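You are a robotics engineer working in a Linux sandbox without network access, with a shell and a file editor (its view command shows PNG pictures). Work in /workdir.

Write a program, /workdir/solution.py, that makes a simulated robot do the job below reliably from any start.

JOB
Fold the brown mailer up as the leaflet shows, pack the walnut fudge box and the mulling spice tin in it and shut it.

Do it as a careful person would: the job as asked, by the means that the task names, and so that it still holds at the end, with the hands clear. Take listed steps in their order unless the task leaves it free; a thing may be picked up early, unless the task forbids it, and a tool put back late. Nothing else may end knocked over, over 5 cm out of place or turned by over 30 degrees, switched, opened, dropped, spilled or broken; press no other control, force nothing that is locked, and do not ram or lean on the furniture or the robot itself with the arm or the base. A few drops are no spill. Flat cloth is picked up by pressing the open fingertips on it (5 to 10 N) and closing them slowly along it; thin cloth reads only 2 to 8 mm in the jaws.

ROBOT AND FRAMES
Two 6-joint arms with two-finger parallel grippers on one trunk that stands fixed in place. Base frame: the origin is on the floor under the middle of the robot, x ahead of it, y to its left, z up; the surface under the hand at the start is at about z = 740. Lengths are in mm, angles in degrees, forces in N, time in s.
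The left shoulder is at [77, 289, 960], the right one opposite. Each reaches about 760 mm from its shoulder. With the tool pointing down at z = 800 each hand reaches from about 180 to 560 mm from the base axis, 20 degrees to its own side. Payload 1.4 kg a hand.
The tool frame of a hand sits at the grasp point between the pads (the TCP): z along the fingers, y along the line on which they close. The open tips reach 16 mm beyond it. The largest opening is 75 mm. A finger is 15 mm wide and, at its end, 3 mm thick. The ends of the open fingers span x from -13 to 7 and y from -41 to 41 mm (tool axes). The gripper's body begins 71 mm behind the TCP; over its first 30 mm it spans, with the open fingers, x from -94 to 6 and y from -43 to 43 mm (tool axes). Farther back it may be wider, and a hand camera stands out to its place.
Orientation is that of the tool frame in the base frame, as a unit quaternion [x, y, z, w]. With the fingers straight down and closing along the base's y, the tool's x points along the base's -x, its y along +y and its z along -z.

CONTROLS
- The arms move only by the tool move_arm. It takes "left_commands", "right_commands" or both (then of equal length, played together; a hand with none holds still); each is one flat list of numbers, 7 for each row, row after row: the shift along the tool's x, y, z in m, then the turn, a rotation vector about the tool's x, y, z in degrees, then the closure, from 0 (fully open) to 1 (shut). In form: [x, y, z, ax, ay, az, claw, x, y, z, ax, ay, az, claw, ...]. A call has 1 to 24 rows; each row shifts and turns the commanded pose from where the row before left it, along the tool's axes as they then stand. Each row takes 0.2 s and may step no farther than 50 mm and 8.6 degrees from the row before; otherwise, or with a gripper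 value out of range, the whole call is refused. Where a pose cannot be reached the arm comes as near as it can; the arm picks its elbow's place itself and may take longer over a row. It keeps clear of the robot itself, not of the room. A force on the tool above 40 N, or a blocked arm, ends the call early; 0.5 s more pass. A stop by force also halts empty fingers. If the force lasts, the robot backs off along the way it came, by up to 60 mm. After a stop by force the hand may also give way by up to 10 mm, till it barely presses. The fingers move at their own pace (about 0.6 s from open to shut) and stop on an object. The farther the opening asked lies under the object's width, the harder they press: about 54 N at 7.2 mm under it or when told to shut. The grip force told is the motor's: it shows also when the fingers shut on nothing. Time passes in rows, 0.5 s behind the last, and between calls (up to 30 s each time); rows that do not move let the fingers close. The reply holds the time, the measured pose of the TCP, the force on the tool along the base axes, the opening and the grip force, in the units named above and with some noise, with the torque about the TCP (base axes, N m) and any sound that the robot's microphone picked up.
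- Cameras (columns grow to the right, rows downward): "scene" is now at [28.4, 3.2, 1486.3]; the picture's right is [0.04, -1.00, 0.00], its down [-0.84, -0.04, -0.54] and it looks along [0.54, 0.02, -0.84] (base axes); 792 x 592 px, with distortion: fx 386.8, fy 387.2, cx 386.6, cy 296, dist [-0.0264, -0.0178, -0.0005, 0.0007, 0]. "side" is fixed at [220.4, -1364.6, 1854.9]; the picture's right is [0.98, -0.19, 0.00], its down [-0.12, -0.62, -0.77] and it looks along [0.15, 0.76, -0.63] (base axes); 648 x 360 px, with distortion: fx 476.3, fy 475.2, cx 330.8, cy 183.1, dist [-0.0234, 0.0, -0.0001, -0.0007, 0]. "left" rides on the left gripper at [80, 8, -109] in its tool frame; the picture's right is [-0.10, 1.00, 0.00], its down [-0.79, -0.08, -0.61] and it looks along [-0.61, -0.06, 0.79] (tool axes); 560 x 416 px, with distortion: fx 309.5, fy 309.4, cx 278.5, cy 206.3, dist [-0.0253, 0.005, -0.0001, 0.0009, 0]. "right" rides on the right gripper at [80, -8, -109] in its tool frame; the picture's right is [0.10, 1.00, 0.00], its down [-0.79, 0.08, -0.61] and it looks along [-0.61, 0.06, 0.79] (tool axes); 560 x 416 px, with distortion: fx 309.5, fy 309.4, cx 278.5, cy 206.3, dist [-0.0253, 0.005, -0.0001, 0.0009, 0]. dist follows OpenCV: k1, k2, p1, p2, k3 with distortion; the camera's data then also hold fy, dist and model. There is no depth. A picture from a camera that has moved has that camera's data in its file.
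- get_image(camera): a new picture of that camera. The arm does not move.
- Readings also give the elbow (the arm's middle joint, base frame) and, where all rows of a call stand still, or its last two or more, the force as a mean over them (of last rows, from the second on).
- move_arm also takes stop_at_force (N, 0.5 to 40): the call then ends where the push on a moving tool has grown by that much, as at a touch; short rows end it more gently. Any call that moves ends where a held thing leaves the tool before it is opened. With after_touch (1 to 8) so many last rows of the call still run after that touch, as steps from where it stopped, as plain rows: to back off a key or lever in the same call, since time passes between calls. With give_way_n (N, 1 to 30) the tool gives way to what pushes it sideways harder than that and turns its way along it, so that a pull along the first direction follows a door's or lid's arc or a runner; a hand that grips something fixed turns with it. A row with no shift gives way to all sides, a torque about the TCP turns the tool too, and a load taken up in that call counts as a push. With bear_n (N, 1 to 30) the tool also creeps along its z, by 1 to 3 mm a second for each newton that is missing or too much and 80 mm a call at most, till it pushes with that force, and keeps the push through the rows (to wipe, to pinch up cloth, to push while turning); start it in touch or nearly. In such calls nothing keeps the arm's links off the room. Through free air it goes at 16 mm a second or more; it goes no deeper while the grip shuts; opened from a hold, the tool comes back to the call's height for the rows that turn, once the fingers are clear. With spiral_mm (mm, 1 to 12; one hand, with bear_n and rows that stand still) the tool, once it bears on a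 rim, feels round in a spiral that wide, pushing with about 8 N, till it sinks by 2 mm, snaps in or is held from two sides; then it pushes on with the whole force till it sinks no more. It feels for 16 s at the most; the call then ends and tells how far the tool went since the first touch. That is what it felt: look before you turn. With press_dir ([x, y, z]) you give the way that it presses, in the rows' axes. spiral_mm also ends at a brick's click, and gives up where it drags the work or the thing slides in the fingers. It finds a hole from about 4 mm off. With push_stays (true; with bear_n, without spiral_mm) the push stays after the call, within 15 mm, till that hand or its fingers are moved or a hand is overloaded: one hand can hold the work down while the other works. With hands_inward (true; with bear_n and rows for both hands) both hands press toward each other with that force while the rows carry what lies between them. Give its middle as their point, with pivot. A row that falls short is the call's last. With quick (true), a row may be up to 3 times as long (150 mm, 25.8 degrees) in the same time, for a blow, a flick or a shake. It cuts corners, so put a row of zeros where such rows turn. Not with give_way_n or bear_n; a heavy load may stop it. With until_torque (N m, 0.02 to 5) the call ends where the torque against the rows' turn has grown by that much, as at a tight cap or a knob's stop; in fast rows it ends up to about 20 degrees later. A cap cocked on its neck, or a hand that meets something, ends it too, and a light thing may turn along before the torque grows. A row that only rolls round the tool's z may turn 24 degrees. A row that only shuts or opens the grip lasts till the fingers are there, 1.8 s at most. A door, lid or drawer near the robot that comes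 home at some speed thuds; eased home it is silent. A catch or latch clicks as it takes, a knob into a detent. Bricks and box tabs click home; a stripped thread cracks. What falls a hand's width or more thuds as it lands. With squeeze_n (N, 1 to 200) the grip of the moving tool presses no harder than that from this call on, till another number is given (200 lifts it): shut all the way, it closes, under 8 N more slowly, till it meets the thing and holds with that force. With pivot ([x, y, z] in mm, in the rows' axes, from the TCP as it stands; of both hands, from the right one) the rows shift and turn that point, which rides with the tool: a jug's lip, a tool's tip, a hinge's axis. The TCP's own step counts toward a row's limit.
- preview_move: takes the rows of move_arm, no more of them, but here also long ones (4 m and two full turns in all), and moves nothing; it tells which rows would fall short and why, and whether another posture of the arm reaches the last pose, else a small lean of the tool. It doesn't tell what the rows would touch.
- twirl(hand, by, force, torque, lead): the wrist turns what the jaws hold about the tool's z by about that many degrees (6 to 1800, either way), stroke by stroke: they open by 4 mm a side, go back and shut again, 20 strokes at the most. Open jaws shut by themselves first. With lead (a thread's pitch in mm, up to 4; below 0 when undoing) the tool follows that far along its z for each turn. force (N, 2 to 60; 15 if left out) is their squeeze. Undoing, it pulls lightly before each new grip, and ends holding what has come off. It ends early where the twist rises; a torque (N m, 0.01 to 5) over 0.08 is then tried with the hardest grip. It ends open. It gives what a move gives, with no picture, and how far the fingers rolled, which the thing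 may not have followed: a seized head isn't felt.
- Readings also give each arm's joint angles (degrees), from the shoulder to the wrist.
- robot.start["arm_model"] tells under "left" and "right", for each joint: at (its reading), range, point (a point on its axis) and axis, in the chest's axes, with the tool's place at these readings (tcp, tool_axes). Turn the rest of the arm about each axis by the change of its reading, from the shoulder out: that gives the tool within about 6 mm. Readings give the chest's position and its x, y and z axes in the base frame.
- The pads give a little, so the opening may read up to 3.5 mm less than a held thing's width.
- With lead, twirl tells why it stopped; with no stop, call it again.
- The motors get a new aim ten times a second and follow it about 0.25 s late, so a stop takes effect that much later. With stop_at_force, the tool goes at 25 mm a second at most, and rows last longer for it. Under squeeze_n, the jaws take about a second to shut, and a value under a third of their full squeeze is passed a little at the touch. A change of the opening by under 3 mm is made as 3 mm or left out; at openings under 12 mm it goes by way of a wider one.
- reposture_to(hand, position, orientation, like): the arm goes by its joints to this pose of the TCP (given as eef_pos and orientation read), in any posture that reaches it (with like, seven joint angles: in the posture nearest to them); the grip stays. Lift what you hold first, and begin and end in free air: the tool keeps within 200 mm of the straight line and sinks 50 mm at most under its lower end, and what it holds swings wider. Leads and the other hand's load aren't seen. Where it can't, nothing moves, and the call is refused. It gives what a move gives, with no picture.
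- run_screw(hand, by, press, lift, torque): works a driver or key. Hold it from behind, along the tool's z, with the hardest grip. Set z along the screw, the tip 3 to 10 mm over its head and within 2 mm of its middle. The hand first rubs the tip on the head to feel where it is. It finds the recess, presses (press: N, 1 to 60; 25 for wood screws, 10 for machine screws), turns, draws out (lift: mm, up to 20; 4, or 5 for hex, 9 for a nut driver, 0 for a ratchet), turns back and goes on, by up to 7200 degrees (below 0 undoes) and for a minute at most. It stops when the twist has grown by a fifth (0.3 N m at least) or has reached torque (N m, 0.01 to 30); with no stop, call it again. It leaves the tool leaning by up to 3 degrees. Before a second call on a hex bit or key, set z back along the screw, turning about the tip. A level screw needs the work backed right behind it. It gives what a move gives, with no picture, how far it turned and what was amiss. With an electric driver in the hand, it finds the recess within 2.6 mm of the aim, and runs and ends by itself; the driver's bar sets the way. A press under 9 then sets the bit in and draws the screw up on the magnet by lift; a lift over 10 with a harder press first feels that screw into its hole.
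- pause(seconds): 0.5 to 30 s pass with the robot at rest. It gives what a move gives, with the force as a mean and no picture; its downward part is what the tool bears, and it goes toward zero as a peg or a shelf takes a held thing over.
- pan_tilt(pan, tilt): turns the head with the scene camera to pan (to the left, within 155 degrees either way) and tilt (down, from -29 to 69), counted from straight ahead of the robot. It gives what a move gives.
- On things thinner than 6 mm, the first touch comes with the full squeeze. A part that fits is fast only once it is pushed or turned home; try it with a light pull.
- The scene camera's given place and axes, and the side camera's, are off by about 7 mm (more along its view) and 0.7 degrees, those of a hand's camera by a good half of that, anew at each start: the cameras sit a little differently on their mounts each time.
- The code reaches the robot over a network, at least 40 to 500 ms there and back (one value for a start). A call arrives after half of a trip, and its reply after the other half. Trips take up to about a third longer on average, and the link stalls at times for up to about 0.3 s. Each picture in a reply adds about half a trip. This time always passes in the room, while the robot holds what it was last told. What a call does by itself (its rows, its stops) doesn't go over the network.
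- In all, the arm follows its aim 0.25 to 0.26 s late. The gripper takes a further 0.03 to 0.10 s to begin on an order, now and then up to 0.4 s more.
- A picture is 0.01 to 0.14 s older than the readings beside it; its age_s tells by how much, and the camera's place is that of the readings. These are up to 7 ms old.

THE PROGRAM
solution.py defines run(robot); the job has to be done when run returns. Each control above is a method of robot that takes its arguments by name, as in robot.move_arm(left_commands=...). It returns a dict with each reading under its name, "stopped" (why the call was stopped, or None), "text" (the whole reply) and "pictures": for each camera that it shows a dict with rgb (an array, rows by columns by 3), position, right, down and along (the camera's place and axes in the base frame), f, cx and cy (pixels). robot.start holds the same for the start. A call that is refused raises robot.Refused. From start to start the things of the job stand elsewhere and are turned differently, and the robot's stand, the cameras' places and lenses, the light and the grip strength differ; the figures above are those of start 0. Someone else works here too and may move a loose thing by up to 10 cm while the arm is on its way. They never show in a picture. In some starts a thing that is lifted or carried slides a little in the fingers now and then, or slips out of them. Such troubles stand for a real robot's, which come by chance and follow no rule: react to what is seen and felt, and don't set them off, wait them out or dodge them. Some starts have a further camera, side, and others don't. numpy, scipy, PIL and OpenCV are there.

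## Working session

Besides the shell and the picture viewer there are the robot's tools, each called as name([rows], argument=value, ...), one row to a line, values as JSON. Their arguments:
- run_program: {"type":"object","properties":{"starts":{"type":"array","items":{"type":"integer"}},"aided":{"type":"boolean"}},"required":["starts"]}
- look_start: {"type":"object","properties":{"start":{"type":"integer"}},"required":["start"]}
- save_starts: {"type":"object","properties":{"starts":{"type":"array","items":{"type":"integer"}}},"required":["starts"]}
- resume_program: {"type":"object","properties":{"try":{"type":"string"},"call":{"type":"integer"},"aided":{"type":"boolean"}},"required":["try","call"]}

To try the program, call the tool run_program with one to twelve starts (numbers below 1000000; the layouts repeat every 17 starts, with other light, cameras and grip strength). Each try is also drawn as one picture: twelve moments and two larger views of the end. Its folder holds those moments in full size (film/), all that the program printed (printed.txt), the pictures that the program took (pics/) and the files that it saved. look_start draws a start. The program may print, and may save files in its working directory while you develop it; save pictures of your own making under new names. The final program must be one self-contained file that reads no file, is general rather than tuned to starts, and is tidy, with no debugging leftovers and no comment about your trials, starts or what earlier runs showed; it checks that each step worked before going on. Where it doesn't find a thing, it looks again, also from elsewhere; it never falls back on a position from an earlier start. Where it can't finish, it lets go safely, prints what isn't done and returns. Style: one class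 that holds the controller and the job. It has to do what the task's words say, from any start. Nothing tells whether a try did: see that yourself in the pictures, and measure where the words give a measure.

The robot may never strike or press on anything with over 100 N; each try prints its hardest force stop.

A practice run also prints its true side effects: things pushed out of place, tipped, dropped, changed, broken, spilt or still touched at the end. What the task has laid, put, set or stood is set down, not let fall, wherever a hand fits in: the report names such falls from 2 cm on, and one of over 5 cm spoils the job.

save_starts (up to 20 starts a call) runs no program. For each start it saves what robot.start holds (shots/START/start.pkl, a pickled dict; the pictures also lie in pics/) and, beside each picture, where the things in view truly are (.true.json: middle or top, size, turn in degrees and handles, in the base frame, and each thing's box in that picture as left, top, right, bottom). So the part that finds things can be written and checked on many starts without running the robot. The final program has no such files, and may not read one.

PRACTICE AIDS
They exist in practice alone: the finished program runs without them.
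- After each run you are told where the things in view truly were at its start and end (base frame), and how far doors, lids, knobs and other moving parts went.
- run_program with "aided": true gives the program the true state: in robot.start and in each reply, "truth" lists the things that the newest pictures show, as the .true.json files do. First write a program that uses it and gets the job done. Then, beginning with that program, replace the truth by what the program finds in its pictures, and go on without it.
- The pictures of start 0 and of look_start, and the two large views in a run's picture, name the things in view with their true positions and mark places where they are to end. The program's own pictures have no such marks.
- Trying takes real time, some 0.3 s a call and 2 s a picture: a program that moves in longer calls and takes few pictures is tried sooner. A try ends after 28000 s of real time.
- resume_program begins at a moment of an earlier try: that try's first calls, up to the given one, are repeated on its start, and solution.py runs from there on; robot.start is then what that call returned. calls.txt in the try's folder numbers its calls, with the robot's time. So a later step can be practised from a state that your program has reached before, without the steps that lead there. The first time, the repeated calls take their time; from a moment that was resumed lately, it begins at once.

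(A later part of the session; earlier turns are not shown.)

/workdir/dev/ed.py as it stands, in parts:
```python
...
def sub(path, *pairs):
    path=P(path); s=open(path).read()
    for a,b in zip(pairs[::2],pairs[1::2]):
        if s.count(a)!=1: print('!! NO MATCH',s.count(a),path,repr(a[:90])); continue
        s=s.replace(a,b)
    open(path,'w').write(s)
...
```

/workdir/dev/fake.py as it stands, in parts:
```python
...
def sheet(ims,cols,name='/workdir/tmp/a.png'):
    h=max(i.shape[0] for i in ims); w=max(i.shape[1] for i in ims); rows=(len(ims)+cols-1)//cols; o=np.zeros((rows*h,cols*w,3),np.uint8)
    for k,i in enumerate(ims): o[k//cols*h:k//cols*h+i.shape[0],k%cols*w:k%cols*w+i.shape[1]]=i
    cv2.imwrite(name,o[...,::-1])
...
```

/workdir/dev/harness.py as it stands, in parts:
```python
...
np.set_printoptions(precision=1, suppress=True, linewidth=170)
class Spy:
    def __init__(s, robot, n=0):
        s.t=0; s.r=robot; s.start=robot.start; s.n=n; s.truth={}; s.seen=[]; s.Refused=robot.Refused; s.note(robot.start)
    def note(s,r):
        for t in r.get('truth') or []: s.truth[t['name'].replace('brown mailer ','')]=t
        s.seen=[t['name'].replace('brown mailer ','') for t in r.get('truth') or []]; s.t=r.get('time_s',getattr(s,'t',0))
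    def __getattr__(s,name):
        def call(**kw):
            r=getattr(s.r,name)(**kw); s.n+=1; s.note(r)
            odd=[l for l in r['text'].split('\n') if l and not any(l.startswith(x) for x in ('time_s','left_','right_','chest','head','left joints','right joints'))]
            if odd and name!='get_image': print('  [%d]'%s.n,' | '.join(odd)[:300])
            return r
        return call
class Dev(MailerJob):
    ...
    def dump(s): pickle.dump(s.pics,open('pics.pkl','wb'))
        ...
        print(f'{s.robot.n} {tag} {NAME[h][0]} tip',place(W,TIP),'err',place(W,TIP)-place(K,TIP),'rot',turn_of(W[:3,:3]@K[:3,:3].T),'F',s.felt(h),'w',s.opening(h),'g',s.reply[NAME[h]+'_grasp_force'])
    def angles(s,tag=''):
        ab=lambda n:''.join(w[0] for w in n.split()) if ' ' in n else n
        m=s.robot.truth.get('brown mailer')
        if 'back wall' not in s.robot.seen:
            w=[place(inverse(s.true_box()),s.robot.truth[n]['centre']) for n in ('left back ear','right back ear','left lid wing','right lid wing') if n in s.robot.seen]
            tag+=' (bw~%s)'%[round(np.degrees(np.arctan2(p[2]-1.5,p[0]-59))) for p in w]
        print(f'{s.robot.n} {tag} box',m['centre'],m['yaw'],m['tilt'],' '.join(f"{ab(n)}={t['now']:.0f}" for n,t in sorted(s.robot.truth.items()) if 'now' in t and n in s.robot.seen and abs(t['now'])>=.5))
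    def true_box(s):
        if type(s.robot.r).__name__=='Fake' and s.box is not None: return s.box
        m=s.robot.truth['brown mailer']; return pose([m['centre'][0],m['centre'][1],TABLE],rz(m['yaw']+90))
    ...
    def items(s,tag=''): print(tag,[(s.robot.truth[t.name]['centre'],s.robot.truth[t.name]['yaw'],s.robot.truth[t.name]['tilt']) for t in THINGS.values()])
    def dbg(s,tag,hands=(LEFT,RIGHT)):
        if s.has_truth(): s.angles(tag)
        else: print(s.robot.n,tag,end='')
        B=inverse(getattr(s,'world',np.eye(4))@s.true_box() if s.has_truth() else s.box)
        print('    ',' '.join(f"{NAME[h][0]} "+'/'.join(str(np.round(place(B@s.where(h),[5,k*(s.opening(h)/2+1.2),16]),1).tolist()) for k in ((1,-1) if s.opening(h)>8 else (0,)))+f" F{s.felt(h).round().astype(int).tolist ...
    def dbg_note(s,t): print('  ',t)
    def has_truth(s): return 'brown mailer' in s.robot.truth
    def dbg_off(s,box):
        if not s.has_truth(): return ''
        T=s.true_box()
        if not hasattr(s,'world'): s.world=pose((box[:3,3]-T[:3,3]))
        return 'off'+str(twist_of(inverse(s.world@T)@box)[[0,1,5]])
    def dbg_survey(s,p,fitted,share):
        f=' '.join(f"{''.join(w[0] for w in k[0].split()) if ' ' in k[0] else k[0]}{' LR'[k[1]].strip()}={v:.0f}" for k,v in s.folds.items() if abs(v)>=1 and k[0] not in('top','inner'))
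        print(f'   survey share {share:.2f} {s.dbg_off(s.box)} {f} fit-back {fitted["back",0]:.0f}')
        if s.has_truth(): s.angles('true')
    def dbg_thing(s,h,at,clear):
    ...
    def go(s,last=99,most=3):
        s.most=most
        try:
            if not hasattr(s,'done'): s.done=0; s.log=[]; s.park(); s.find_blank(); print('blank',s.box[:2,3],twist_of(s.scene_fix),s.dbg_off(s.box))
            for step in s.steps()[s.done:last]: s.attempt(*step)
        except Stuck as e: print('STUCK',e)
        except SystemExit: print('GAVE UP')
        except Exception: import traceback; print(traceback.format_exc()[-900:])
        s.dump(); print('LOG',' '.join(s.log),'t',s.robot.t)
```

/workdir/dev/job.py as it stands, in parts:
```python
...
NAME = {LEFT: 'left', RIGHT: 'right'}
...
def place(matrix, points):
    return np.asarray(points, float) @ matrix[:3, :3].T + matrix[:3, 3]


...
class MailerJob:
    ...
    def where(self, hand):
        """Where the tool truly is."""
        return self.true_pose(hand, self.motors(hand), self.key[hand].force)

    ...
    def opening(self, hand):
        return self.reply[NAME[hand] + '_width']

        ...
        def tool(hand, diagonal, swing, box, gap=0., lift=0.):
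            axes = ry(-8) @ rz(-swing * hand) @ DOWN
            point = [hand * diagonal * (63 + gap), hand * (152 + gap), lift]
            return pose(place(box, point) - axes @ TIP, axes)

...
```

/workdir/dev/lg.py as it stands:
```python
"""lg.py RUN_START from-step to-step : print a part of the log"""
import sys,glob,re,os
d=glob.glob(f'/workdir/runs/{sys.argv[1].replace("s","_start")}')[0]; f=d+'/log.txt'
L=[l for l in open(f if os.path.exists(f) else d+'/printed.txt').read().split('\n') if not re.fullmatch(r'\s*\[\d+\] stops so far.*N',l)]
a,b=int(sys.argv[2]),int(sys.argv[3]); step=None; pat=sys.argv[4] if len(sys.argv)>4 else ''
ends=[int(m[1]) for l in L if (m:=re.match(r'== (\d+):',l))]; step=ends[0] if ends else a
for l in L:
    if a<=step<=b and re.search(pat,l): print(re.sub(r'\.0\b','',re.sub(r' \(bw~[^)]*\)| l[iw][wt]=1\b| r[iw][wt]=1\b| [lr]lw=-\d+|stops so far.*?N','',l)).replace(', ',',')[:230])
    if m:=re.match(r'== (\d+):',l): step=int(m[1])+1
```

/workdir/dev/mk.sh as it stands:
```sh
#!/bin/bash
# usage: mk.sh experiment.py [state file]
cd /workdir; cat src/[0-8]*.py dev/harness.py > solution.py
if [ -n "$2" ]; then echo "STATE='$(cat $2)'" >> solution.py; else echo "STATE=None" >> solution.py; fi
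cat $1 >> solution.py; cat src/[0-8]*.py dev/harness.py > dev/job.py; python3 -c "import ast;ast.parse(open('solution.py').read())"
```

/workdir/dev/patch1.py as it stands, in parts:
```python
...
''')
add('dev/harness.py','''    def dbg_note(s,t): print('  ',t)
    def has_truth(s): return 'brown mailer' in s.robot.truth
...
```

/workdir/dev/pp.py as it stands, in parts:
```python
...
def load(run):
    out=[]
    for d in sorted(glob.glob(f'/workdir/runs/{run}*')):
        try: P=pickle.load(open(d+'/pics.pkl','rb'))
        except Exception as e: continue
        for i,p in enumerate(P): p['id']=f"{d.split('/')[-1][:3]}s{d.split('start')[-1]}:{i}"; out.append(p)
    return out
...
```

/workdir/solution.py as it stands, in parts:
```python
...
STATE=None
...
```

```bash
cd /workdir && python3 dev/lg.py 061s15 4 15 | cut -c1-200
```

```text
## lay the blank square
   survey share 0.74 off[ 0.  -0.   0.7]  fit-back -0
106 true box [282,-49,742] -109 0 
109 slid box [342,-23,742] -88 0 lfe=1
     l [-71,165,-0.2] F[-8,-11,21] w0 g0 r [64.1,-117,2.5] F[-1,-1,4] w0 g41
   survey share 0.92 off[-0.5  0.9  1.4]  fit-back 0
114 true box [349,-20,742] -91 0 lfe=1
   survey share 0.92 off[-0.4  0.9  1.4]  fit-back 0
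115 true box [349,-20,742] -91 0 lfe=1
118 slid box [350,-13,741] -91 0 lfe=1
     l [-80,163.8,0] F[-7,-8,19] w0 g0 r [65.6,-143.3,0.9] F[0,-9,2] w0 g41
   survey share 0.92 off[-0.8  1.6  1. ]  fit-back 0
123 true box [359,-2,742] -88 0 lfe=1 rbe=1
== 4: call 124 t=224 cpu=19
## raise the back wall
129 up box [361,-1,742] -89 0 bw=27 lbe=9 rbe=10
     l [107.2,121.9,33.7]/[48,120.4,4.5] F[2,1,16] w64 g6 r [58.2,-115.5,5.4]/[114.7,-113.1,33.9] F[3,1,13] w61 g6
130 top box [358,0,742] -90 0 bw=5 lfe=1
     l [80.6,123.3,41.8]/[47.5,122.1,5.4] F[2,-2,9] w47 g0 r [58.1,-119.6,5.6]/[90.3,-117.6,40.2] F[2,1,9] w45 g0
133 up box [356,0,742] -90 0 bw=6 lid=-2 rbe=1
     l [102.3,123.2,29.1]/[54,121,5.6] F[2,-2,11] w51 g0 r [64.4,-115.9,5.7]/[112.3,-113.1,29.1] F[3,0,12] w51 g0
136 up box [359,1,742] -89 0 bw=36 lbe=12 lid=-2 rbe=5
     l [108.1,119.9,33.7]/[49.6,118.2,4.7] F[2,0,16] w63 g6 r [58.1,-115.3,5.2]/[114.4,-113.2,32.5] F[3,0,14] w60 g5
137 top box [352,0,742] -89 0 bw=56 lbe=3 lid=-1 rbe=4
     l [94.1,122.1,47.8]/[56.1,121.3,4.7] F[0,-1,13] w55 g12 r [60.4,-118.2,4.9]/[99.2,-116.5,47.7] F[2,3,9] w55 g10
138 regrip box [354,1,742] -90 0 bw=54 lid=-2 rbe=4
     l [92.3,119.8,3.3]/[46.8,117.7,3.5] F[-2,0,12] w43 g0 r [59.9,-118,4.8]/[98.9,-116.6,47.1] F[1,1,12] w55 g10
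139 regrip box [356,-1,742] -89 0 bw=46 lbe=11 lid=-2 rbe=6
     l [95.2,121.3,3.9]/[51.8,119.3,3.6] F[2,0,12] w41 g2 r [57.5,-111.6,3.8]/[102.3,-109.9,4.2] F[0,0,12] w42 g0
140 over box [353,-1,742] -89 0 bw=130 lbe=-1 lfe=1 rbe=-3
     l [58.6,120.1,14.2]/[50.5,119.7,4.5] F[4,-3,9] w10 g0 r [56.7,-114.3,5.1]/[64.9,-114,14.7] F[4,3,9] w10 g0
142 loose box [356,-2,742] -89 0 bw=70 lbe=3 lid=1 rbe=1
     l [98.1,122.2,54.3]/[45.8,120.7,9.9] F[1,0,-2] w66 g0 r [53,-114.5,10.8]/[105.2,-112.4,54.9] F[1,0,-2] w66 g0
   survey share 0.86 off[-1.3  1.4  1.5] back=70 fit-back 71
145 true box [356,-2,742] -89 0 lfe=1 rbe=1
== 5: call 146 t=289.4 cpu=21
## raise the front wall
  [150]  | stopped in row 5 (left hand): the force on the tool passed its limit at 54 N (the readings are from after the stop); the commanded pose is now the measured one
raise the front wall: a move was cut short (stopped in row 5 (left hand): the force on the tool passed its limit at 54 N (the readings are from after the stop); the commanded pose is now the measured 
   survey share 0.85 off[-1.1  1.4  1.5] back=70 fit-back 71
159 true box [356,-2,742] -89 0 lfe=1 rbe=1
164 up box [355,-2,741] -89 0 bw=70 fw=30 lbe=3 lfe=1 rbe=1
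     l [-57.4,84.5,3.2]/[-116.9,82.2,31.7] F[-2,1,25] w64 g9 r [-111.5,-86.8,32.6]/[-49.4,-86.1,3.3] F[-1,-1,22] w66 g4
165 top box [355,-2,741] -89 0 bw=66 fw=43 lbe=3 lfe=1 rbe=1
     l [-61.9,85.1,4.1]/[-107.8,83.1,44.6] F[-2,0,15] w59 g12 r [-102.5,-87.1,44.7]/[-56.7,-87,4.5] F[0,-1,16] w58 g12
166 regrip box [355,-2,742] -89 0 bw=66 fw=43 lbe=3 lfe=8 rbe=1
     l [-54.6,113.8,4.1]/[-104.3,113.7,3.8] F[-4,3,18] w47 g2 r [-102,-87.4,45]/[-56.9,-87.1,4.7] F[0,0,15] w58 g14
167 regrip box [355,-2,742] -88 0 bw=66 fw=43 lbe=3 lfe=9 rbe=1 rfe=3
     l [-55.8,114.7,4.2]/[-100.7,115.5,4.1] F[-2,2,16] w42 g5 r [-100.4,-117.3,4.5]/[-49.7,-116.3,4.3] F[-1,0,14] w48 g1
  [168]  | stopped in row 10 (left hand): the held thing left the tool; the commanded pose is now the measured one
169 over box [358,-1,742] -89 0 bw=66 fw=130 lbe=3 lfe=-4 rbe=1 rfe=-3
     l [-60.4,114.6,8.1] F[-4,-2,11] w8 g0 r [-54.4,-119.6,7.4] F[-6,0,11] w7 g0
170 loose box [359,-1,742] -89 0 bw=66 fw=128 lbe=3 lfe=-3 rbe=1 rfe=-1
     l [-57.7,114.8,4.5]/[-65.2,114.5,12] F[-4,-2,10] w8 g0 r [-86.1,-119.6,49.6]/[-31.3,-117.5,8.3] F[-2,1,0] w66 g0
173 press box [360,-1,741] -88 0 bw=66 fw=140 lbe=3 lfe=-12 lid=0 rbe=1 rfe=-7
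     l [-59.2,115.6,7.4] F[-3,-2,9] w8 g1 r [-24.8,-42.1,28.5] F[-6,-1,28] w0 g42
174 dwelt box [360,-1,741] -88 0 bw=66 fw=140 lbe=3 lfe=-12 lid=0 rbe=1 rfe=-8
     l [-59.2,115.6,7.4] F[-3,-2,9] w8 g1 r [-24.8,-42.1,28.5] F[-6,-1,28] w0 g42
176 off box [360,-1,742] -88 0 bw=66 fw=130 lbe=3 lfe=-1 lid=0 rfe=-1
     l [-58.8,115.8,7.2] F[-3,0,11] w7 g0 r [-72.7,-41.1,114.3] F[1,-1,-1] w0 g42
177 loose box [362,-1,741] -89 0 bw=66 fw=83 lbe=3 lfe=2 lid=0 rfe=-1
     l [-42.9,115.9,8.6]/[-97.7,115.1,50] F[-1,0,0] w66 g0 r [-73.9,-42.1,114.4] F[0,0,0] w0 g42
   survey share 0.81 off[-0.3  1.8  0.9] front=81 back=70 fit-back 68
180 true box [362,-1,741] -89 0 lfe=2 rbe=1 rfe=-1
== 6: call 181 t=379.1 cpu=26
## fold the left ears in
   steady w=2.4 share 0.62 shift [-2.4 -1.6 -0.3] off[-0.9  1.9  0.7]
193 ear box [390,0,741] -91 0 bw=62 fw=87 lbe=156 lfe=1 rfe=-1
     l [41.9,64.2,19.8] F[-2,1,1] w0 g41
195 loose box [390,0,741] -91 0 bw=62 fw=87 lbe=88 lfe=1 rbe=1 rfe=-1
     l [33.6,178.1,66.2] F[0,0,0] w0 g41
197 ear box [390,-1,741] -91 0 bw=62 fw=87 lbe=88 lfe=154 rbe=1 rfe=-1
     l [-43.9,67.1,15.2] F[1,1,0] w0 g42
199 loose box [390,-1,741] -91 0 bw=62 fw=87 lbe=88 lfe=87 rbe=1 rfe=-1
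     l [-40.2,178.8,58.9] F[-1,-1,-1] w0 g41
   survey share 0.78 off[-0.7  1.4  1.5] front=86 back=67 feL=88 beL=88 fit-back 64
205 true box [392,1,741] -92 0 lbe=88 lfe=87 rbe=1 rfe=-1
== 7: call 206 t=437.1 cpu=27
## fold the right ears in
   steady w=2.4 share 0.62 shift [-0.6 -0.6 -0.1] off[-1.3  1.7  1.4]
216 ear box [392,0,741] -92 0 bw=61 fw=87 lbe=88 lfe=87 rbe=157 rfe=-1
     r [45.9,-57.3,21.8] F[0,-1,2] w0 g42
218 loose box [392,0,742] -92 0 bw=61 fw=87 lbe=88 lfe=87 rbe=88 rfe=-1
     r [42.8,-172.5,66.8] F[-2,1,0] w0 g41
220 ear box [392,1,742] -92 0 bw=61 fw=87 lbe=88 lfe=87 rbe=88 rfe=152
     r [-40.9,-65.8,15.8] F[1,0,-1] w0 g42
222 loose box [392,1,742] -92 0 bw=61 fw=87 lbe=88 lfe=87 rbe=88 rfe=86
     r [-33,-174.5,59.8] F[2,1,-2] w0 g41
   survey share 0.78 off[-0.7  2.2  1.4] front=86 back=63 feL=88 feR=88 beL=88 beR=88 fit-back 63
228 true box [393,-1,741] -92 0 lbe=88 lfe=87 rbe=88 rfe=86
== 8: call 229 t=492.6 cpu=29
## lock the right side wall
   steady w=2.4 share 0.60 shift [-1.5 -0.8 -0.2] off[-1.1  1.4  1.2]
240 tilt box [391,1,754] -92 6 bw=61 fw=82 lbe=88 lfe=87 low=3 rbe=88 rfe=86
     l [-61.6,51.7,34.1] F[1,-2,-1] w2 g32 r [-10.2,-240.6,9.3] F[2,-1,-2] w0 g42
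242 under box [391,2,742] -92 0 bw=62 fw=87 lbe=88 lfe=87 low=1 rbe=88 rfe=86 riw=3 row=8 rwt=4
     l [-61.1,47.8,20.3] F[1,1,13] w2 g32 r [-10.3,-213.3,5.9] F[0,-2,0] w0 g42
243 side box [391,2,742] -92 0 bw=62 fw=87 lbe=88 lfe=87 low=1 rbe=88 rfe=88 riw=4 row=80 rwt=5
     r [-17.2,-108.7,83.4] F[0,-2,1] w0 g41
244 bent box [391,2,741] -91 0 bw=62 fw=87 lbe=88 lfe=87 low=1 rbe=97 rfe=91 riw=52 row=90 rwt=45
     r [2.5,-52.7,66.6]/[4.1,-97.7,35.5] F[-1,0,3] w52 g1
251 clamped box [392,1,741] -92 0 bw=62 fw=84 lbe=90 lfe=87 rbe=95 rfe=90 riw=55 row=90 rwt=44
     l [33.4,97.1,34.8] F[1,-1,2] w2 g33
252 propped box [394,2,741] -94 0 bw=90 lbe=93 lfe=87 rbe=89 rfe=89 riw=55 row=88 rwt=48
     l [22.7,93.8,19.5] F[-7,4,26] w2 g32
253 eased box [395,1,741] -94 0 bw=85 lbe=92 lfe=87 rbe=89 rfe=89 riw=55 row=88 rwt=49
     l [23.1,96.3,23] F[-2,2,4] w2 g31
254 low box [396,0,741] -93 0 bw=85 lbe=91 lfe=87 rbe=89 rfe=89 riw=69 row=89 rwt=90
     r [17.1,-67,16.8]/[18.8,-101.3,14.6] F[0,0,2] w32 g0
255 fork box [396,-1,742] -93 0 bw=85 lbe=91 lfe=87 rbe=89 rfe=89 riw=80 row=89 rwt=85
     r [18,-74.3,19.6]/[19.1,-99,17.7] F[2,2,-2] w22 g0
  [256]  | stopped in row 2 (right hand): the held thing left the tool; the commanded pose is now the measured one
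257 risen box [395,-3,744] -92 1 bw=84 lbe=90 lfe=87 low=1 rbe=90 rfe=90 riw=107 row=90 rwt=70
     r [16.4,-83,23.3]/[16.6,-100,23.1] F[0,1,-1] w15 g1
258 shut box [394,-4,744] -92 1 bw=84 lbe=90 lfe=87 low=1 rbe=90 rfe=90 riw=111 row=90 rwt=69
     r [16.5,-86.6,23.3]/[16.6,-97.5,23.2] F[1,2,0] w8 g54
260 pressed box [395,-5,741] -92 0 bw=83 lbe=90 lfe=87 low=1 rbe=90 rfe=90 riw=105 row=90 rwt=75
     r [17,-85.9,18.3]/[17.2,-97.5,18.4] F[-4,-1,13] w9 g10
261 pressed box [395,-5,741] -92 0 bw=83 lbe=90 lfe=87 low=1 rbe=90 rfe=90 riw=104 row=90 rwt=76
     r [18.6,-84.3,16.1]/[18.8,-95.9,16] F[-2,2,19] w9 g9
262 pressed box [395,-5,741] -92 0 bw=83 lbe=90 lfe=87 low=1 rbe=90 rfe=90 riw=101 row=90 rwt=80
     r [17.7,-84.2,15.1]/[17.9,-95.8,15.1] F[-3,-1,24] w9 g10
  [263] heard: click,click | 
263 pressed box [395,-5,742] -92 0 bw=83 lbe=90 lfe=87 low=1 rbe=90 rfe=90 riw=100 row=90 rwt=80
     r [16.2,-85.8,10.7]/[16.4,-97.4,10.7] F[-5,-1,29] w9 g10
267 seated box [398,-8,742] -89 1 bw=84 fw=88 lbe=87 lfe=87 low=1 rbe=90 rfe=90 riw=98 row=90 rwt=81
     r [-38.8,-81.9,54.6] F[0,1,3] w0 g42
268 off box [398,-8,745] -89 3 bw=87 lbe=87 lfe=87 low=1 rbe=90 rfe=90 riw=98 row=90 rwt=81
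     r [-29.6,-82.4,91.5] F[0,0,-1] w0 g42
   survey share 0.89 off[0.5 2.9 1.1] front=89 back=89 feL=88 feR=88 beL=88 beR=88 outerR=90 fit-back 89
273 true box [402,-10,741] -87 0 lfe=87 low=1 rbe=90 rfe=90 riw=98 row=90 rwt=81
== 9: call 274 t=577.4 cpu=31
## lock the left side wall
   steady w=2.4 share 0.67 shift [-1.  -2.  -0.5] off[-0.5  2.5  1.5]
287 tilt box [390,-1,758] -92 4 bw=88 fw=89 lfe=87 low=0 rbe=90 rfe=90 riw=98 row=90 rwt=81
     l [-20.3,241.2,9.1] F[-3,-1,1] w0 g16 r [-57.4,-49.8,33.6] F[0,1,-2] w2 g34
289 under box [391,-1,741] -91 0 bw=88 fw=89 lbe=85 lfe=87 liw=4 low=9 lwt=5 rbe=90 rfe=90 riw=98 row=90 rwt=81
     l [-16.8,212.6,5.9] F[2,2,-1] w0 g16 r [-57.9,-45.3,20.9] F[-2,-4,10] w2 g33
290 side box [392,-1,742] -92 0 fw=89 lbe=89 lfe=89 liw=4 low=86 lwt=5 rbe=90 rfe=90 riw=98 row=90 rwt=81
     l [-20.5,104.1,85.2] F[-3,1,1] w0 g16
291 bent box [392,-2,741] -92 0 fw=89 lbe=90 lfe=90 liw=11 low=90 lwt=85 rbe=90 rfe=90 riw=98 row=90 rwt=81
     l [-1.1,102.3,33.4]/[-0.3,55.8,63.5] F[-2,2,3] w53 g0
292 low box [393,-2,741] -92 0 bw=88 fw=89 lbe=90 lfe=90 liw=56 low=90 lwt=99 rbe=90 rfe=90 riw=98 row=90 rwt=81
     l [14.8,103,16.2]/[15.7,70.1,17.9] F[-2,2,3] w31 g1
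  [293]  | stopped in row 3 (left hand): the held thing left the tool; the commanded pose is now the measured one
294 fork box [393,-2,742] -92 0 bw=88 fw=89 lbe=89 lfe=90 liw=82 low=89 lwt=83 rbe=90 rfe=90 riw=98 row=90 rwt=81
     l [14.3,103.5,19]/[15,78.7,20.8] F[-1,0,1] w22 g1
  [295]  | stopped in row 2 (left hand): the held thing left the tool; the commanded pose is now the measured one
296 risen box [394,0,742] -92 0 fw=88 lbe=90 lfe=90 liw=100 low=90 lwt=79 rbe=90 rfe=90 riw=98 row=90 rwt=81
     l [15.6,102.9,22.5]/[16,86.2,22.7] F[0,0,-1] w14 g0
  [297] heard: click,click | 
297 shut box [394,-1,742] -92 0 fw=88 lbe=90 lfe=90 liw=100 low=90 lwt=80 rbe=90 rfe=90 riw=98 row=90 rwt=81
     l [15.8,102.5,23.1]/[16.1,91.6,23.1] F[1,0,0] w8 g54
299 pressed box [394,0,741] -92 0 fw=88 lbe=90 lfe=90 liw=100 low=90 lwt=81 rbe=90 rfe=90 riw=98 row=90 rwt=81
     l [19.4,103.4,19.6]/[19.8,91.5,19.5] F[-5,2,12] w10 g10
300 pressed box [394,0,741] -92 0 bw=89 fw=88 lbe=90 lfe=90 liw=99 low=90 lwt=81 rbe=90 rfe=90 riw=98 row=90 rwt=81
     l [20.6,101.8,17.1]/[21,89.9,17.1] F[-4,2,18] w10 g9
301 pressed box [394,0,741] -92 0 bw=89 fw=88 lbe=90 lfe=90 liw=94 low=90 lwt=86 rbe=90 rfe=90 riw=98 row=90 rwt=81
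     l [19.7,102,15.6]/[20,90.1,15.6] F[-2,2,25] w10 g10
302 pressed box [394,0,741] -92 0 bw=89 fw=88 lbe=90 lfe=90 liw=90 low=90 lwt=90 rbe=90 rfe=90 riw=98 row=90 rwt=81
     l [18.9,103.3,12.4]/[19.3,91.7,12.4] F[-4,1,26] w9 g9
306 seated box [394,0,741] -92 0 fw=89 lbe=90 lfe=90 liw=86 low=90 lwt=95 rbe=90 rfe=90 riw=98 row=90 rwt=81
     l [-23.9,92,65.7] F[-2,0,24] w0 g40
307 off box [394,0,742] -92 0 fw=89 lbe=90 lfe=90 liw=86 low=90 lwt=94 rbe=90 rfe=90 riw=98 row=90 rwt=81
     l [-25.8,93,91.6] F[1,0,-2] w0 g41
   survey share 0.91 off[-0.1  1.7  1.5] front=89 back=89 feL=88 feR=88 beL=88 beR=88 outerL=90 outerR=90 fit-back 91
312 true box [394,1,741] -92 0 lfe=90 liw=86 low=90 lwt=94 rbe=90 rfe=90 riw=98 row=90 rwt=81
== 10: call 313 t=646.9 cpu=33
## pack the walnut fudge box
   thing left [362. 381.] clear 0.89 off[-6.1 -3.9 -1. ] z750 tilt0
   thing left [363. 378.] clear 0.32 off[-5.1 -6.9 -2.2] z750 tilt0
pack the walnut fudge box: the walnut fudge box is not where it was
   survey share 0.89 off[0.1 1.7 1.4] front=89 back=89 feL=88 feR=88 beL=88 beR=88 outerL=90 outerR=90 fit-back 91
322 true box [394,1,741] -92 0 lfe=90 liw=86 low=90 lwt=94 rbe=90 rfe=90 riw=98 row=90 rwt=81
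   thing left [382.2  25.7] clear 0.90 off[   7.9 -359.5   53.7] z750 tilt0
== 11: call 324 t=658.9 cpu=34
## pack the mulling spice tin
   thing right [ 338. -367.] clear 0.90 off[-2.4  4.4  1.2] z749 tilt0
   thing right [ 339. -370.] clear 0.96 off[0.7 5.  4. ] z749 tilt0
339 set box [394,1,741] -92 0 bw=89 fw=89 lbe=90 liw=86 low=90 lwt=94 rbe=90 rfe=90 riw=98 row=90 rwt=81
     r [-15.4,-5,28.7]/[35.3,-3.9,42.2] F[0,0,0] w50 g9
   survey share 0.90 off[0.  1.8 1.5] front=89 back=89 feL=88 feR=88 beL=88 beR=88 outerL=90 outerR=90 fit-back 91
343 true box [394,1,741] -92 0 lfe=90 liw=86 low=90 lwt=94 rbe=90 rfe=90 riw=98 row=90 rwt=81
   thing right [403.1 -10.2] clear 0.61 off[ 1.8 19.  -1. ] z752 tilt0
== 12: call 345 t=698.9 cpu=35
## fold the left wing
   steady w=2.7 share 0.74 shift [-0.4 -0.4  0.2] off[0.6 1.4 1.6]
  [356]  | stopped in row 14 (left hand): the held thing left the tool; the commanded pose is now the measured one
357 bent box [397,-2,741] -93 0 bw=89 fw=89 lwt=94 lid=1 rbe=90 rfe=90 riw=98 row=90 rwt=81 tf=68
     l [29.8,49.8,192.9] F[-2,0,0] w6 g4
358 pushed box [397,-2,741] -93 0 bw=89 fw=89 liw=86 lwt=94 rbe=90 rfe=90 riw=98 row=90 rwt=81 tf=66
     l [38.9,50.1,190.7]/[14.5,48.7,149.9] F[0,1,7] w45 g3
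361 free box [396,-2,742] -92 0 bw=90 fw=89 lfe=90 lid=2 rbe=90 rfe=90 riw=98 row=90 rwt=81 tf=36
     l [12.5,107.2,233.6]/[-9.6,106.7,201.3] F[2,1,0] w37 g0
364 wing box [395,-3,741] -92 0 fw=88 lbe=90 liw=86 llw=154 lwt=94 lid=-6 rbe=90 rfe=90 riw=98 row=90 rwt=81 tf=36
     l [41.9,53.4,118.4] F[-3,2,2] w0 g42
365 dwelt box [395,-3,741] -92 0 fw=88 lbe=90 liw=86 llw=156 lwt=94 lid=-6 rbe=90 rfe=90 riw=98 row=90 rwt=81 tf=36
     l [41.9,53.4,118.4] F[-3,2,2] w0 g42
366 loose box [395,-3,742] -92 0 bw=89 fw=88 lbe=90 liw=86 llw=91 low=90 lwt=94 rbe=90 rfe=90 riw=98 row=90 rwt=81
     l [12.8,181.8,133.6] F[3,1,-1] w0 g42
   survey share 0.87 off[0.6 1.9 1. ] front=89 back=89 tuck=50 feL=88 feR=88 beL=88 beR=88 outerL=90 outerR=90 wingL=95 fit-back 90
372 true box [394,-3,741] -92 0 lfe=90 liw=86 llw=91 low=90 lwt=94 rbe=90 rfe=90 riw=98 row=90 rwt=81
== 13: call 373 t=772.5 cpu=37
## fold the right wing
   steady w=2.7 share 0.77 shift [ 1.1  0.6 -0.3] off[0.7 2.5 0.7]
383 wing box [396,-2,741] -92 0 fw=89 lbe=90 lfe=90 liw=86 low=90 lwt=94 lid=-5 rbe=90 riw=98 rlw=158 rwt=81 tf=36
     r [42.8,-44,116.6] F[-1,-1,2] w0 g14
384 dwelt box [396,-2,741] -92 0 fw=89 lbe=90 lfe=90 liw=86 low=90 lwt=94 lid=-5 rbe=90 riw=98 rlw=158 rwt=81 tf=36
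     r [42.8,-44,116.6] F[-1,-1,2] w0 g14
385 loose box [396,-2,742] -92 0 bw=89 fw=89 lbe=90 lfe=90 liw=86 llw=91 low=90 lwt=94 rbe=90 rlw=92 row=90 rwt=81
     r [19.2,-173.2,131.2] F[-2,0,-1] w0 g14
   survey share 0.90 off[0.2 2.1 1.1] front=89 back=89 tuck=50 feL=88 feR=88 beL=88 beR=88 outerL=90 outerR=90 wingL=95 wingR=95 fit-back 88
391 true box [396,-2,741] -92 0 lfe=90 liw=86 llw=91 low=90 lwt=94 rbe=90 rfe=90 riw=98 rlw=92 row=90 rwt=81
== 14: call 392 t=818.4 cpu=39
## shut the lid
396 top box [396,-2,741] -92 0 bw=89 fw=89 liw=86 lwt=94 lid=-1 rbe=90 rfe=90 riw=98 rlw=92 row=90 rwt=81 tf=36
     r [-9,-90.9,66.4]/[-9,-101.4,58.8] F[2,-1,21] w10 g6
399 22/80 box [396,-2,741] -92 0 bw=91 fw=89 llw=91 lwt=94 lid=35 rbe=90 rfe=90 riw=98 rlw=92 row=90 rwt=81 tf=47
     l [50.4,-25,169.4]/[-24.3,-26.8,160.9] F[2,-2,5] w73 g1 r [-8.9,-90.8,66.4]/[-8.9,-101.2,58.7] F[0,0,18] w10 g6
400 42/103 box [396,-2,741] -92 0 bw=88 fw=89 llw=91 lwt=94 lid=63 rbe=90 rfe=90 riw=98 rlw=92 row=90 rwt=81 tf=49
     l [21.9,-24.9,133]/[-51.8,-26.3,116.6] F[-3,-2,5] w73 g2 r [-9.7,-91.6,66.2]/[-9.7,-101.8,58.7] F[-3,-1,15] w10 g5
402 48/114 box [416,-3,741] -98 0 bw=89 fw=89 llw=91 lwt=94 lid=70 rbe=90 rfe=90 riw=98 rlw=92 row=90 rwt=81 tf=40
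     l [-3.8,-25.3,121.5]/[-53,-31.6,104.6] F[-4,2,2] w50 g1 r [-9.5,-92,66.1]/[-8.2,-102.3,58.5] F[-1,-1,17] w10 g5
403 68/112 box [417,-3,741] -98 0 bw=90 fw=89 llw=91 lwt=94 lid=88 rbe=90 rfe=90 riw=98 rlw=92 row=90 rwt=81 tf=34
     l [-8,-30.8,90.9]/[-54.5,-36.4,71.7] F[-1,1,3] w48 g0 r [-10.6,-91.8,66.2]/[-9.2,-102.1,58.5] F[0,0,18] w10 g5
404 77/102 box [417,-3,741] -98 0 bw=91 fw=90 llw=91 lwt=94 lid=87 rbe=90 rfe=90 riw=98 rlw=92 row=90 rwt=81 tf=33
     l [-20.7,-32.4,81.2]/[-60.4,-36.9,70] F[-1,0,1] w39 g0 r [-10.7,-90.9,66.6]/[-9.4,-101.2,58.9] F[2,-1,17] w10 g5
405 83 box [417,-3,741] -98 0 bw=91 fw=90 lfe=90 llw=91 lid=84 rbe=90 rfe=90 riw=98 rlw=92 row=90 rwt=81 tf=33
     l [-31.9,-29.4,74.1]/[-84.5,-35.4,71.1] F[1,0,0] w51 g1 r [-10.7,-90.9,66.6]/[-9.4,-101.2,58.9] F[2,-1,18] w10 g5
406 shut box [417,-3,741] -98 0 bw=91 fw=90 lfe=90 llw=91 lid=87 rbe=90 rfe=90 riw=98 rlw=92 row=90 rwt=81 tf=23
     l [-39.7,-30.3,68.7]/[-92,-36.3,65.8] F[0,3,18] w50 g0 r [-10.6,-91,66.6]/[-9.2,-101.3,58.9] F[2,-1,17] w10 g5
410 off box [410,-7,741] -97 0 bw=91 fw=91 lfe=90 llw=91 lid=82 rbe=90 rfe=90 riw=98 rlw=92 row=90 rwt=81 tf=28
     l [-41.6,-29.1,78.4]/[-94,-33.9,77.4] F[2,0,0] w50 g0
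   survey share 0.93 off[0.4 2.7 1.2] front=89 back=89 lid=70 tuck=105 feL=88 feR=88 beL=88 beR=88 outerL=90 outerR=90 wingL=95 wingR=95 fit-back 94
413 true box [408,-8,741] -98 0 lfe=90 liw=86 llw=91 low=90 lwt=94 rbe=90 rfe=90 riw=98 rlw=92 row=90 rwt=81
   survey share 0.57 off[0.4 1.7 1.1] front=89 back=89 lid=60 tuck=50 feL=88 feR=88 beL=88 beR=88 outerL=90 outerR=90 wingL=95 wingR=95 fit-back 93
416 true box [408,-8,741] -98 0 lfe=90 liw=86 llw=91 low=90 lwt=94 rbe=90 rfe=90 riw=98 rlw=92 row=90 rwt=81
420 top box [408,-8,741] -98 0 bw=91 fw=91 llw=91 lwt=94 lid=55 rbe=90 rfe=90 riw=98 rlw=92 row=90 rwt=81 tf=29
     r [-9.9,-90.7,66.2]/[-9.8,-101.1,58.5] F[0,-1,20] w10 g6
423 22/80 box [408,-8,741] -98 0 bw=91 fw=91 llw=91 lwt=94 lid=55 rbe=90 rfe=90 riw=98 rlw=92 row=90 rwt=81 tf=29
     l [54.6,-20.1,167.3]/[-22.2,-22.2,157.3] F[4,-3,-1] w75 g0 r [-9.4,-90.1,66.6]/[-9.3,-100.5,58.8] F[0,-1,20] w10 g5
424 42/103 box [408,-8,741] -98 0 bw=91 fw=91 llw=91 lwt=94 lid=59 rbe=90 rfe=90 riw=98 rlw=92 row=90 rwt=81 tf=29
     l [46.1,-22.8,142]/[-27.4,-24.8,117.5] F[4,-2,0] w75 g0 r [-9.4,-91.4,66.5]/[-9.3,-101.8,58.9] F[0,0,17] w10 g4
426 48/114 box [408,-8,741] -98 0 bw=91 fw=91 llw=91 lwt=94 lid=65 rbe=90 rfe=90 riw=98 rlw=92 row=90 rwt=81 tf=29
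     l [14.7,-27.7,123.8]/[-33.8,-28.7,106.8] F[2,-2,1] w49 g0 r [-9.1,-92,66.3]/[-9.1,-102.4,58.6] F[-4,-2,17] w10 g4
427 68/112 box [408,-8,741] -98 0 bw=91 fw=91 llw=91 lwt=94 lid=87 rbe=90 rfe=90 riw=98 rlw=92 row=90 rwt=81 tf=29
     l [-5.6,-28.2,89.1]/[-53.8,-28.9,71.2] F[2,-1,1] w49 g0 r [-9.5,-90.7,66.7]/[-9.4,-101.1,59] F[-2,-1,17] w10 g4
428 77/102 box [408,-8,741] -98 0 bw=91 fw=91 lfe=90 llw=91 lid=86 rbe=90 rfe=90 riw=98 rlw=92 row=90 rwt=81 tf=31
     l [-32.3,-21.8,72.7]/[-74.1,-22.4,64.9] F[-3,2,2] w40 g0 r [-9,-90.3,67]/[-9,-100.7,59.3] F[1,0,18] w10 g5
429 83 box [408,-8,741] -98 0 fw=91 lfe=90 llw=91 lwt=94 lid=87 rbe=90 rfe=90 riw=98 rlw=92 row=90 rwt=81 tf=31
     l [-43.2,-19.8,70.2]/[-95.9,-20.9,71.8] F[2,-2,2] w50 g0 r [-9.1,-90.4,67]/[-9,-100.8,59.3] F[1,0,17] w10 g5
430 shut box [408,-8,741] -98 0 fw=90 lfe=90 llw=91 lwt=94 lid=88 rbe=90 rfe=90 riw=98 rlw=92 row=90 rwt=81 tf=23
     l [-46.3,-19.9,67.4]/[-99,-21.1,68.5] F[2,1,20] w50 g0 r [-9,-90.4,66.9]/[-8.9,-100.8,59.2] F[1,1,16] w10 g5
434 off box [398,-12,741] -98 0 fw=91 lfe=90 llw=91 lwt=94 lid=84 rbe=90 rfe=90 riw=98 rlw=92 row=90 rwt=81 tf=28
     l [-46.1,-18.7,75.6]/[-98.7,-19.7,79] F[4,-2,0] w50 g0
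   survey share 0.88 off[0.3 2.9 1.4] front=89 back=89 lid=60 tuck=50 feL=88 feR=88 beL=88 beR=88 outerL=90 outerR=90 wingL=95 wingR=95 fit-back 94
437 true box [396,-12,741] -99 0 lfe=90 llw=91 low=90 lwt=94 rbe=90 rfe=90 riw=98 rlw=92 row=90 rwt=81 tf=28
   survey share 0.58 off[0.6 1.4 1.4] front=89 back=89 lid=60 tuck=50 feL=88 feR=88 beL=88 beR=88 outerL=90 outerR=90 wingL=95 wingR=95 fit-back 93
440 true box [396,-12,741] -99 0 lfe=90 liw=86 llw=91 low=90 lwt=94 rbe=90 rfe=90 riw=98 rlw=92 row=90 rwt=81
444 top box [396,-12,741] -99 0 bw=91 fw=91 llw=91 lwt=94 lid=55 rbe=90 rfe=90 riw=98 rlw=92 row=90 rwt=81 tf=28
     r [-8.8,-89.3,66.8]/[-8.7,-99.7,59.2] F[1,-3,20] w10 g5
447 22/80 box [396,-11,741] -99 0 bw=91 fw=91 llw=91 lwt=94 lid=55 rbe=90 rfe=90 riw=98 rlw=92 row=90 rwt=81 tf=28
     l [54.7,-21,166.9]/[-22.2,-23.1,157.2] F[4,-2,1] w75 g0 r [-8,-90,66.8]/[-7.9,-100.3,59.1] F[-1,-4,22] w10 g5
448 42/103 box [396,-11,741] -99 0 bw=91 fw=91 llw=91 lwt=94 lid=59 rbe=90 rfe=90 riw=98 rlw=92 row=90 rwt=81 tf=28
     l [45.8,-22.9,142.3]/[-27.5,-25.5,117.5] F[0,0,0] w75 g0 r [-8.5,-90.6,66.4]/[-8.4,-101,58.8] F[-1,-3,20] w10 g5
450 48/114 box [396,-11,741] -99 0 bw=91 fw=91 llw=91 lwt=94 lid=65 rbe=90 rfe=90 riw=98 rlw=92 row=90 rwt=81 tf=28
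     l [15.7,-27.7,123.8]/[-33.2,-29.2,107.1] F[-1,1,0] w49 g0 r [-8.7,-90.9,66.1]/[-8.6,-101,58.7] F[-4,-4,21] w10 g4
451 68/112 box [396,-11,741] -99 0 bw=91 fw=91 llw=91 lwt=94 lid=87 rbe=90 rfe=90 riw=98 rlw=92 row=90 rwt=81 tf=28
     l [-5.9,-28.4,88.2]/[-54,-29.2,70] F[1,-1,1] w49 g0 r [-8.5,-90.4,66.4]/[-8.4,-100.8,58.8] F[-3,-4,21] w10 g4
452 77/102 box [396,-11,741] -99 0 bw=91 fw=91 lfe=90 llw=91 lid=86 rbe=90 rfe=90 riw=98 rlw=92 row=90 rwt=81 tf=31
     l [-32,-22.8,71.9]/[-73.4,-23.5,64] F[0,-2,2] w40 g0 r [-8.1,-89.9,67]/[-8,-100.2,59.3] F[0,-4,20] w10 g5
453 83 box [396,-11,741] -99 0 fw=91 lfe=90 llw=91 lwt=94 lid=87 rbe=90 rfe=90 riw=98 rlw=92 row=90 rwt=81 tf=31
     l [-43,-19.7,70.3]/[-95.4,-20.9,71.7] F[-1,2,1] w50 g0 r [-8.1,-89.9,67]/[-8,-100.2,59.3] F[-1,-3,21] w10 g5
454 shut box [396,-11,741] -99 0 fw=91 lfe=90 llw=91 lwt=94 lid=88 rbe=90 rfe=90 riw=98 rlw=92 row=90 rwt=81 tf=24
     l [-45.2,-19.7,67.1]/[-97.5,-21,67.6] F[0,4,20] w50 g0 r [-8,-89.8,67]/[-7.9,-100.2,59.3] F[1,-4,20] w10 g4
458 off box [388,-15,741] -99 0 fw=91 lfe=90 llw=91 lwt=94 lid=84 rbe=90 rfe=90 riw=98 rlw=92 row=90 rwt=81 tf=28
     l [-46.8,-18.7,75.7]/[-99.1,-20.1,78.9] F[2,-2,-1] w50 g0
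   survey share 0.91 off[0.4 1.5 1.3] front=89 back=89 lid=60 tuck=50 feL=88 feR=88 beL=88 beR=88 outerL=90 outerR=90 wingL=95 wingR=95 fit-back 94
461 true box [386,-15,741] -100 0 lfe=90 llw=91 low=90 lwt=94 rbe=90 rfe=90 riw=98 rlw=92 row=90 rwt=81 tf=28
   survey share 0.69 off[0.6 0.4 1.1] front=89 back=89 lid=60 tuck=50 feL=88 feR=88 beL=88 beR=88 outerL=90 outerR=90 wingL=95 wingR=95 fit-back 93
464 true box [386,-15,741] -100 0 lfe=90 llw=91 low=90 lwt=94 rbe=90 rfe=90 riw=98 rlw=92 row=90 rwt=81 tf=28
GAVE UP
LOG 1:1 2:1 3:2 4:2 5:1 6:2 7:1 8:1 9:1 10:1 11:1 12:1 13:1 14:1 t 987.6
```

```bash
cd /workdir && cat dev/pp.py dev/v1.py dev/ed.py && python3 - <<'E'
import re
p='dev/harness.py'; s=open(p).read()
s=s.replace("class Spy:","""LOGFILE=open('log.txt','w'); say=print
def print(*a,**k): say(*a,**k,file=LOGFILE,flush=True)
class Spy:""",1)
s=s.replace("""if odd and name!='get_image': print('  [%d]'%s.n,' | '.join(odd)[:300])""","""odd=[re.sub(r'\\(the readings.*|; the commanded.*|the force on the tool passed its limit','',l) for l in odd if not l.startswith('stops so far')]
            if odd and name!='get_image': print('  [%d]'%s.n,' | '.join(odd)[:200])""")
old=s[s.index("    def angles(s"):s.index("    def true_box")]
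new='''    def angles(s,tag=''):
        ab=lambda n:''.join(w[0] for w in n.split()) if ' ' in n else n
        m=s.robot.truth.get('brown mailer'); last=s.__dict__.setdefault('dbg_last',{}); out=[]
        b=np.array([*m['centre'][:2],m['yaw']+90,m['tilt']])
        if 'box' not in last or np.abs(b-last['box']).max()>=2: last['box']=b; out.append('box'+str(b.round().astype(int).tolist()))
        for n,t in sorted(s.robot.truth.items()):
            if 'now' in t and n in s.robot.seen and abs(t['now']-last.get(n,0))>=2: last[n]=t['now']; out.append(f"{ab(n)}={t['now']:.0f}")
        print(s.robot.n,tag,' '.join(out),end=' ')
'''
s=s.replace(old,new)
s=s.replace("""print('    ',' '.join(f"{NAME[h][0]} "+'/'.join(str(np.round(place(B@s.where(h),[5,k*(s.opening(h)/2+1.2),16]),1).tolist())""","""print('|',' '.join(f"{NAME[h][0]}"+'/'.join(str([round(x) if i<2 else round(x,1) for i,x in enumerate(place(B@s.where(h),[5,k*(s.opening(h)/2+1.2),16]).tolist())])""")
s=s.replace("""        print(f'   survey share {share:.2f} {s.dbg_off(s.box)} {f} fit-back {fitted["back",0]:.0f}')
        if s.has_truth(): s.angles('true')""","""        new=[w for w in f.split() if w not in getattr(s,'dbg_f','').split()]; s.dbg_f=f
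        if s.has_truth(): s.angles('true')
        print(f'survey {share:.2f} {s.dbg_off(s.box)}',*new)""")
s=s.replace("s.dump(); print('LOG',' '.join(s.log),'t',s.robot.t)","s.dump(); print('LOG',' '.join(s.log),'t',s.robot.t); say('LOG',' '.join(x for x in s.log if not x.endswith(':1')),'done',s.done,'t',s.robot.t)")
s=s.replace("except Exception: import traceback; print(traceback.format_exc()[-900:])","except Exception: import traceback; say(traceback.format_exc()[-600:])")
open(p,'w').write(s)
E
sed -i "s/^LOGFILE=open('log.txt','w'); say=print/LOGFILE=open('log.txt','w') if 'workdir' not in __import__('os').getcwd() or __import__('os').environ.get('LOGF') or 1 else None; say=print/" dev/harness.py; sed -i "s/^LOGFILE=.*/LOGFILE=open('log.txt','a'); say=print/" dev/harness.py; grep -n LOGFILE dev/harness.py; ls runs/061_start15 | head -30
```

```text
import pickle,glob,sys,numpy as np
def load(run):
    out=[]
    for d in sorted(glob.glob(f'/workdir/runs/{run}*')):
        try: P=pickle.load(open(d+'/pics.pkl','rb'))
        except Exception as e: continue
        for i,p in enumerate(P): p['id']=f"{d.split('/')[-1][:3]}s{d.split('start')[-1]}:{i}"; out.append(p)
    return out
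if __name__=='__main__':
    for r in sys.argv[1:]:
        for p in load(r):
            if p['hand']: continue
            T=p['truth']; ab=lambda n:''.join(w[0] for w in n.split()) if ' ' in n else n
            print(p['id'],p['n'],T['brown mailer']['centre'][:2],T['brown mailer']['yaw'],' '.join(f"{ab(n)}={t['now']:.0f}" for n,t in sorted(T.items()) if 'now' in t and n in p['seen'] and abs(t['now'])>=2))
from fake import *
import pp
P={p['id']:p for r in ('036','044','052','054','056','057','058','059','060') for p in pp.load(r)}
ims=[]
for k in sys.argv[1:]:
    p=P[k]; c=MailerJob.project(p,np.array([[*p['truth']['brown mailer']['centre'][:2],790.]]))[0].astype(int)
    im=p['rgb'][c[1]-125:c[1]+75,c[0]-135:c[0]+135]; im=cv2.resize(im,None,fx=2.2,fy=2.2,interpolation=cv2.INTER_CUBIC); cv2.putText(im,k,(5,15),0,.5,(255,255,0),1); ims.append(im)
sheet(ims,3)
"""helpers for edits: sub(path, old, new, ...), cut(path, from, to, new), add(path, text); failures are reported, not fatal"""
import os; os.chdir('/workdir')
def P(p): return p if '/' in p else [f'src/{f}' for f in os.listdir('src') if f.startswith(p)][0]
def sub(path, *pairs):
    path=P(path); s=open(path).read()
    for a,b in zip(pairs[::2],pairs[1::2]):
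        if s.count(a)!=1: print('!! NO MATCH',s.count(a),path,repr(a[:90])); continue
        s=s.replace(a,b)
    open(path,'w').write(s)
def cut(path,a,b,new):
    path=P(path); s=open(path).read()
    try: i=s.index(a); k=s.index(b,i+1) if b else len(s)
    except ValueError: print('!! NO CUT',path,repr(a[:60]),b); return
    open(path,'w').write(s[:i]+new+s[k:])
def add(path,text): open(P(path),'a').write(text)
6:LOGFILE=open('log.txt','a'); say=print
7:def print(*a,**k): say(*a,**k,file=LOGFILE,flush=True)
calls.txt
film
film.png
pics
pics.pkl
printed.txt
solution.py
state_1.txt
state_10.txt
state_11.txt
state_12.txt
state_13.txt
state_14.txt
state_2.txt
state_3.txt
state_4.txt
state_5.txt
state_6.txt
state_7.txt
state_8.txt
state_9.txt
```

```bash
cd /workdir && python3 - <<'E'
p='dev/harness.py'; s=open(p).read()
s=s.replace("""LOGFILE=open('log.txt','a'); say=print
def print(*a,**k): say(*a,**k,file=LOGFILE,flush=True)
""","""say=print
def to_file():
    f=open('log.txt','w'); globals()['print']=lambda *a,**k: say(*a,**k,file=f,flush=True)
""")
open(p,'w').write(s)
E
cat > dev/full.py <<'E'
def run(robot):
    to_file(); Dev(robot,STATE).go()
E
dev/mk.sh dev/full.py; cd dev; cat > v6.py <<'E'
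from fake import *
import pp
ims=[]
for p in pp.load('061'):
    if p['hand']==1 and p['n']>70 and 'walnut fudge box' in p['seen']:
        t=p['truth']['walnut fudge box']; tool=p['tools'][1][0]
        if tool[2,3]<830 and len(ims)<6:
            print(p['id'],p['n'],t['centre'],t['yaw'],tool[:3,3])
            im=p['rgb'].copy(); cv2.putText(im,p['id'],(5,15),0,.5,(255,255,0),1); ims.append(im)
sheet(ims,3)
E
python3 v6.py
```

```text
061s0:29 80 [422.0, 274.0, 750.0] -93.0 [439.8 249.4 809.5]
061s0:34 95 [422.0, 274.0, 750.0] -93.0 [439.6 247.9 805.5]
061s14:29 81 [451.0, 338.0, 750.0] -81.0 [451.  357.2 807.8]
061s14:34 96 [451.0, 338.0, 750.0] -81.0 [451.8 355.8 808. ]
061s15:29 81 [312.0, 255.0, 750.0] -90.0 [326.9 260.  808.8]
061s15:34 92 [312.0, 255.0, 750.0] -90.0 [329.3 263.2 808.4]
```

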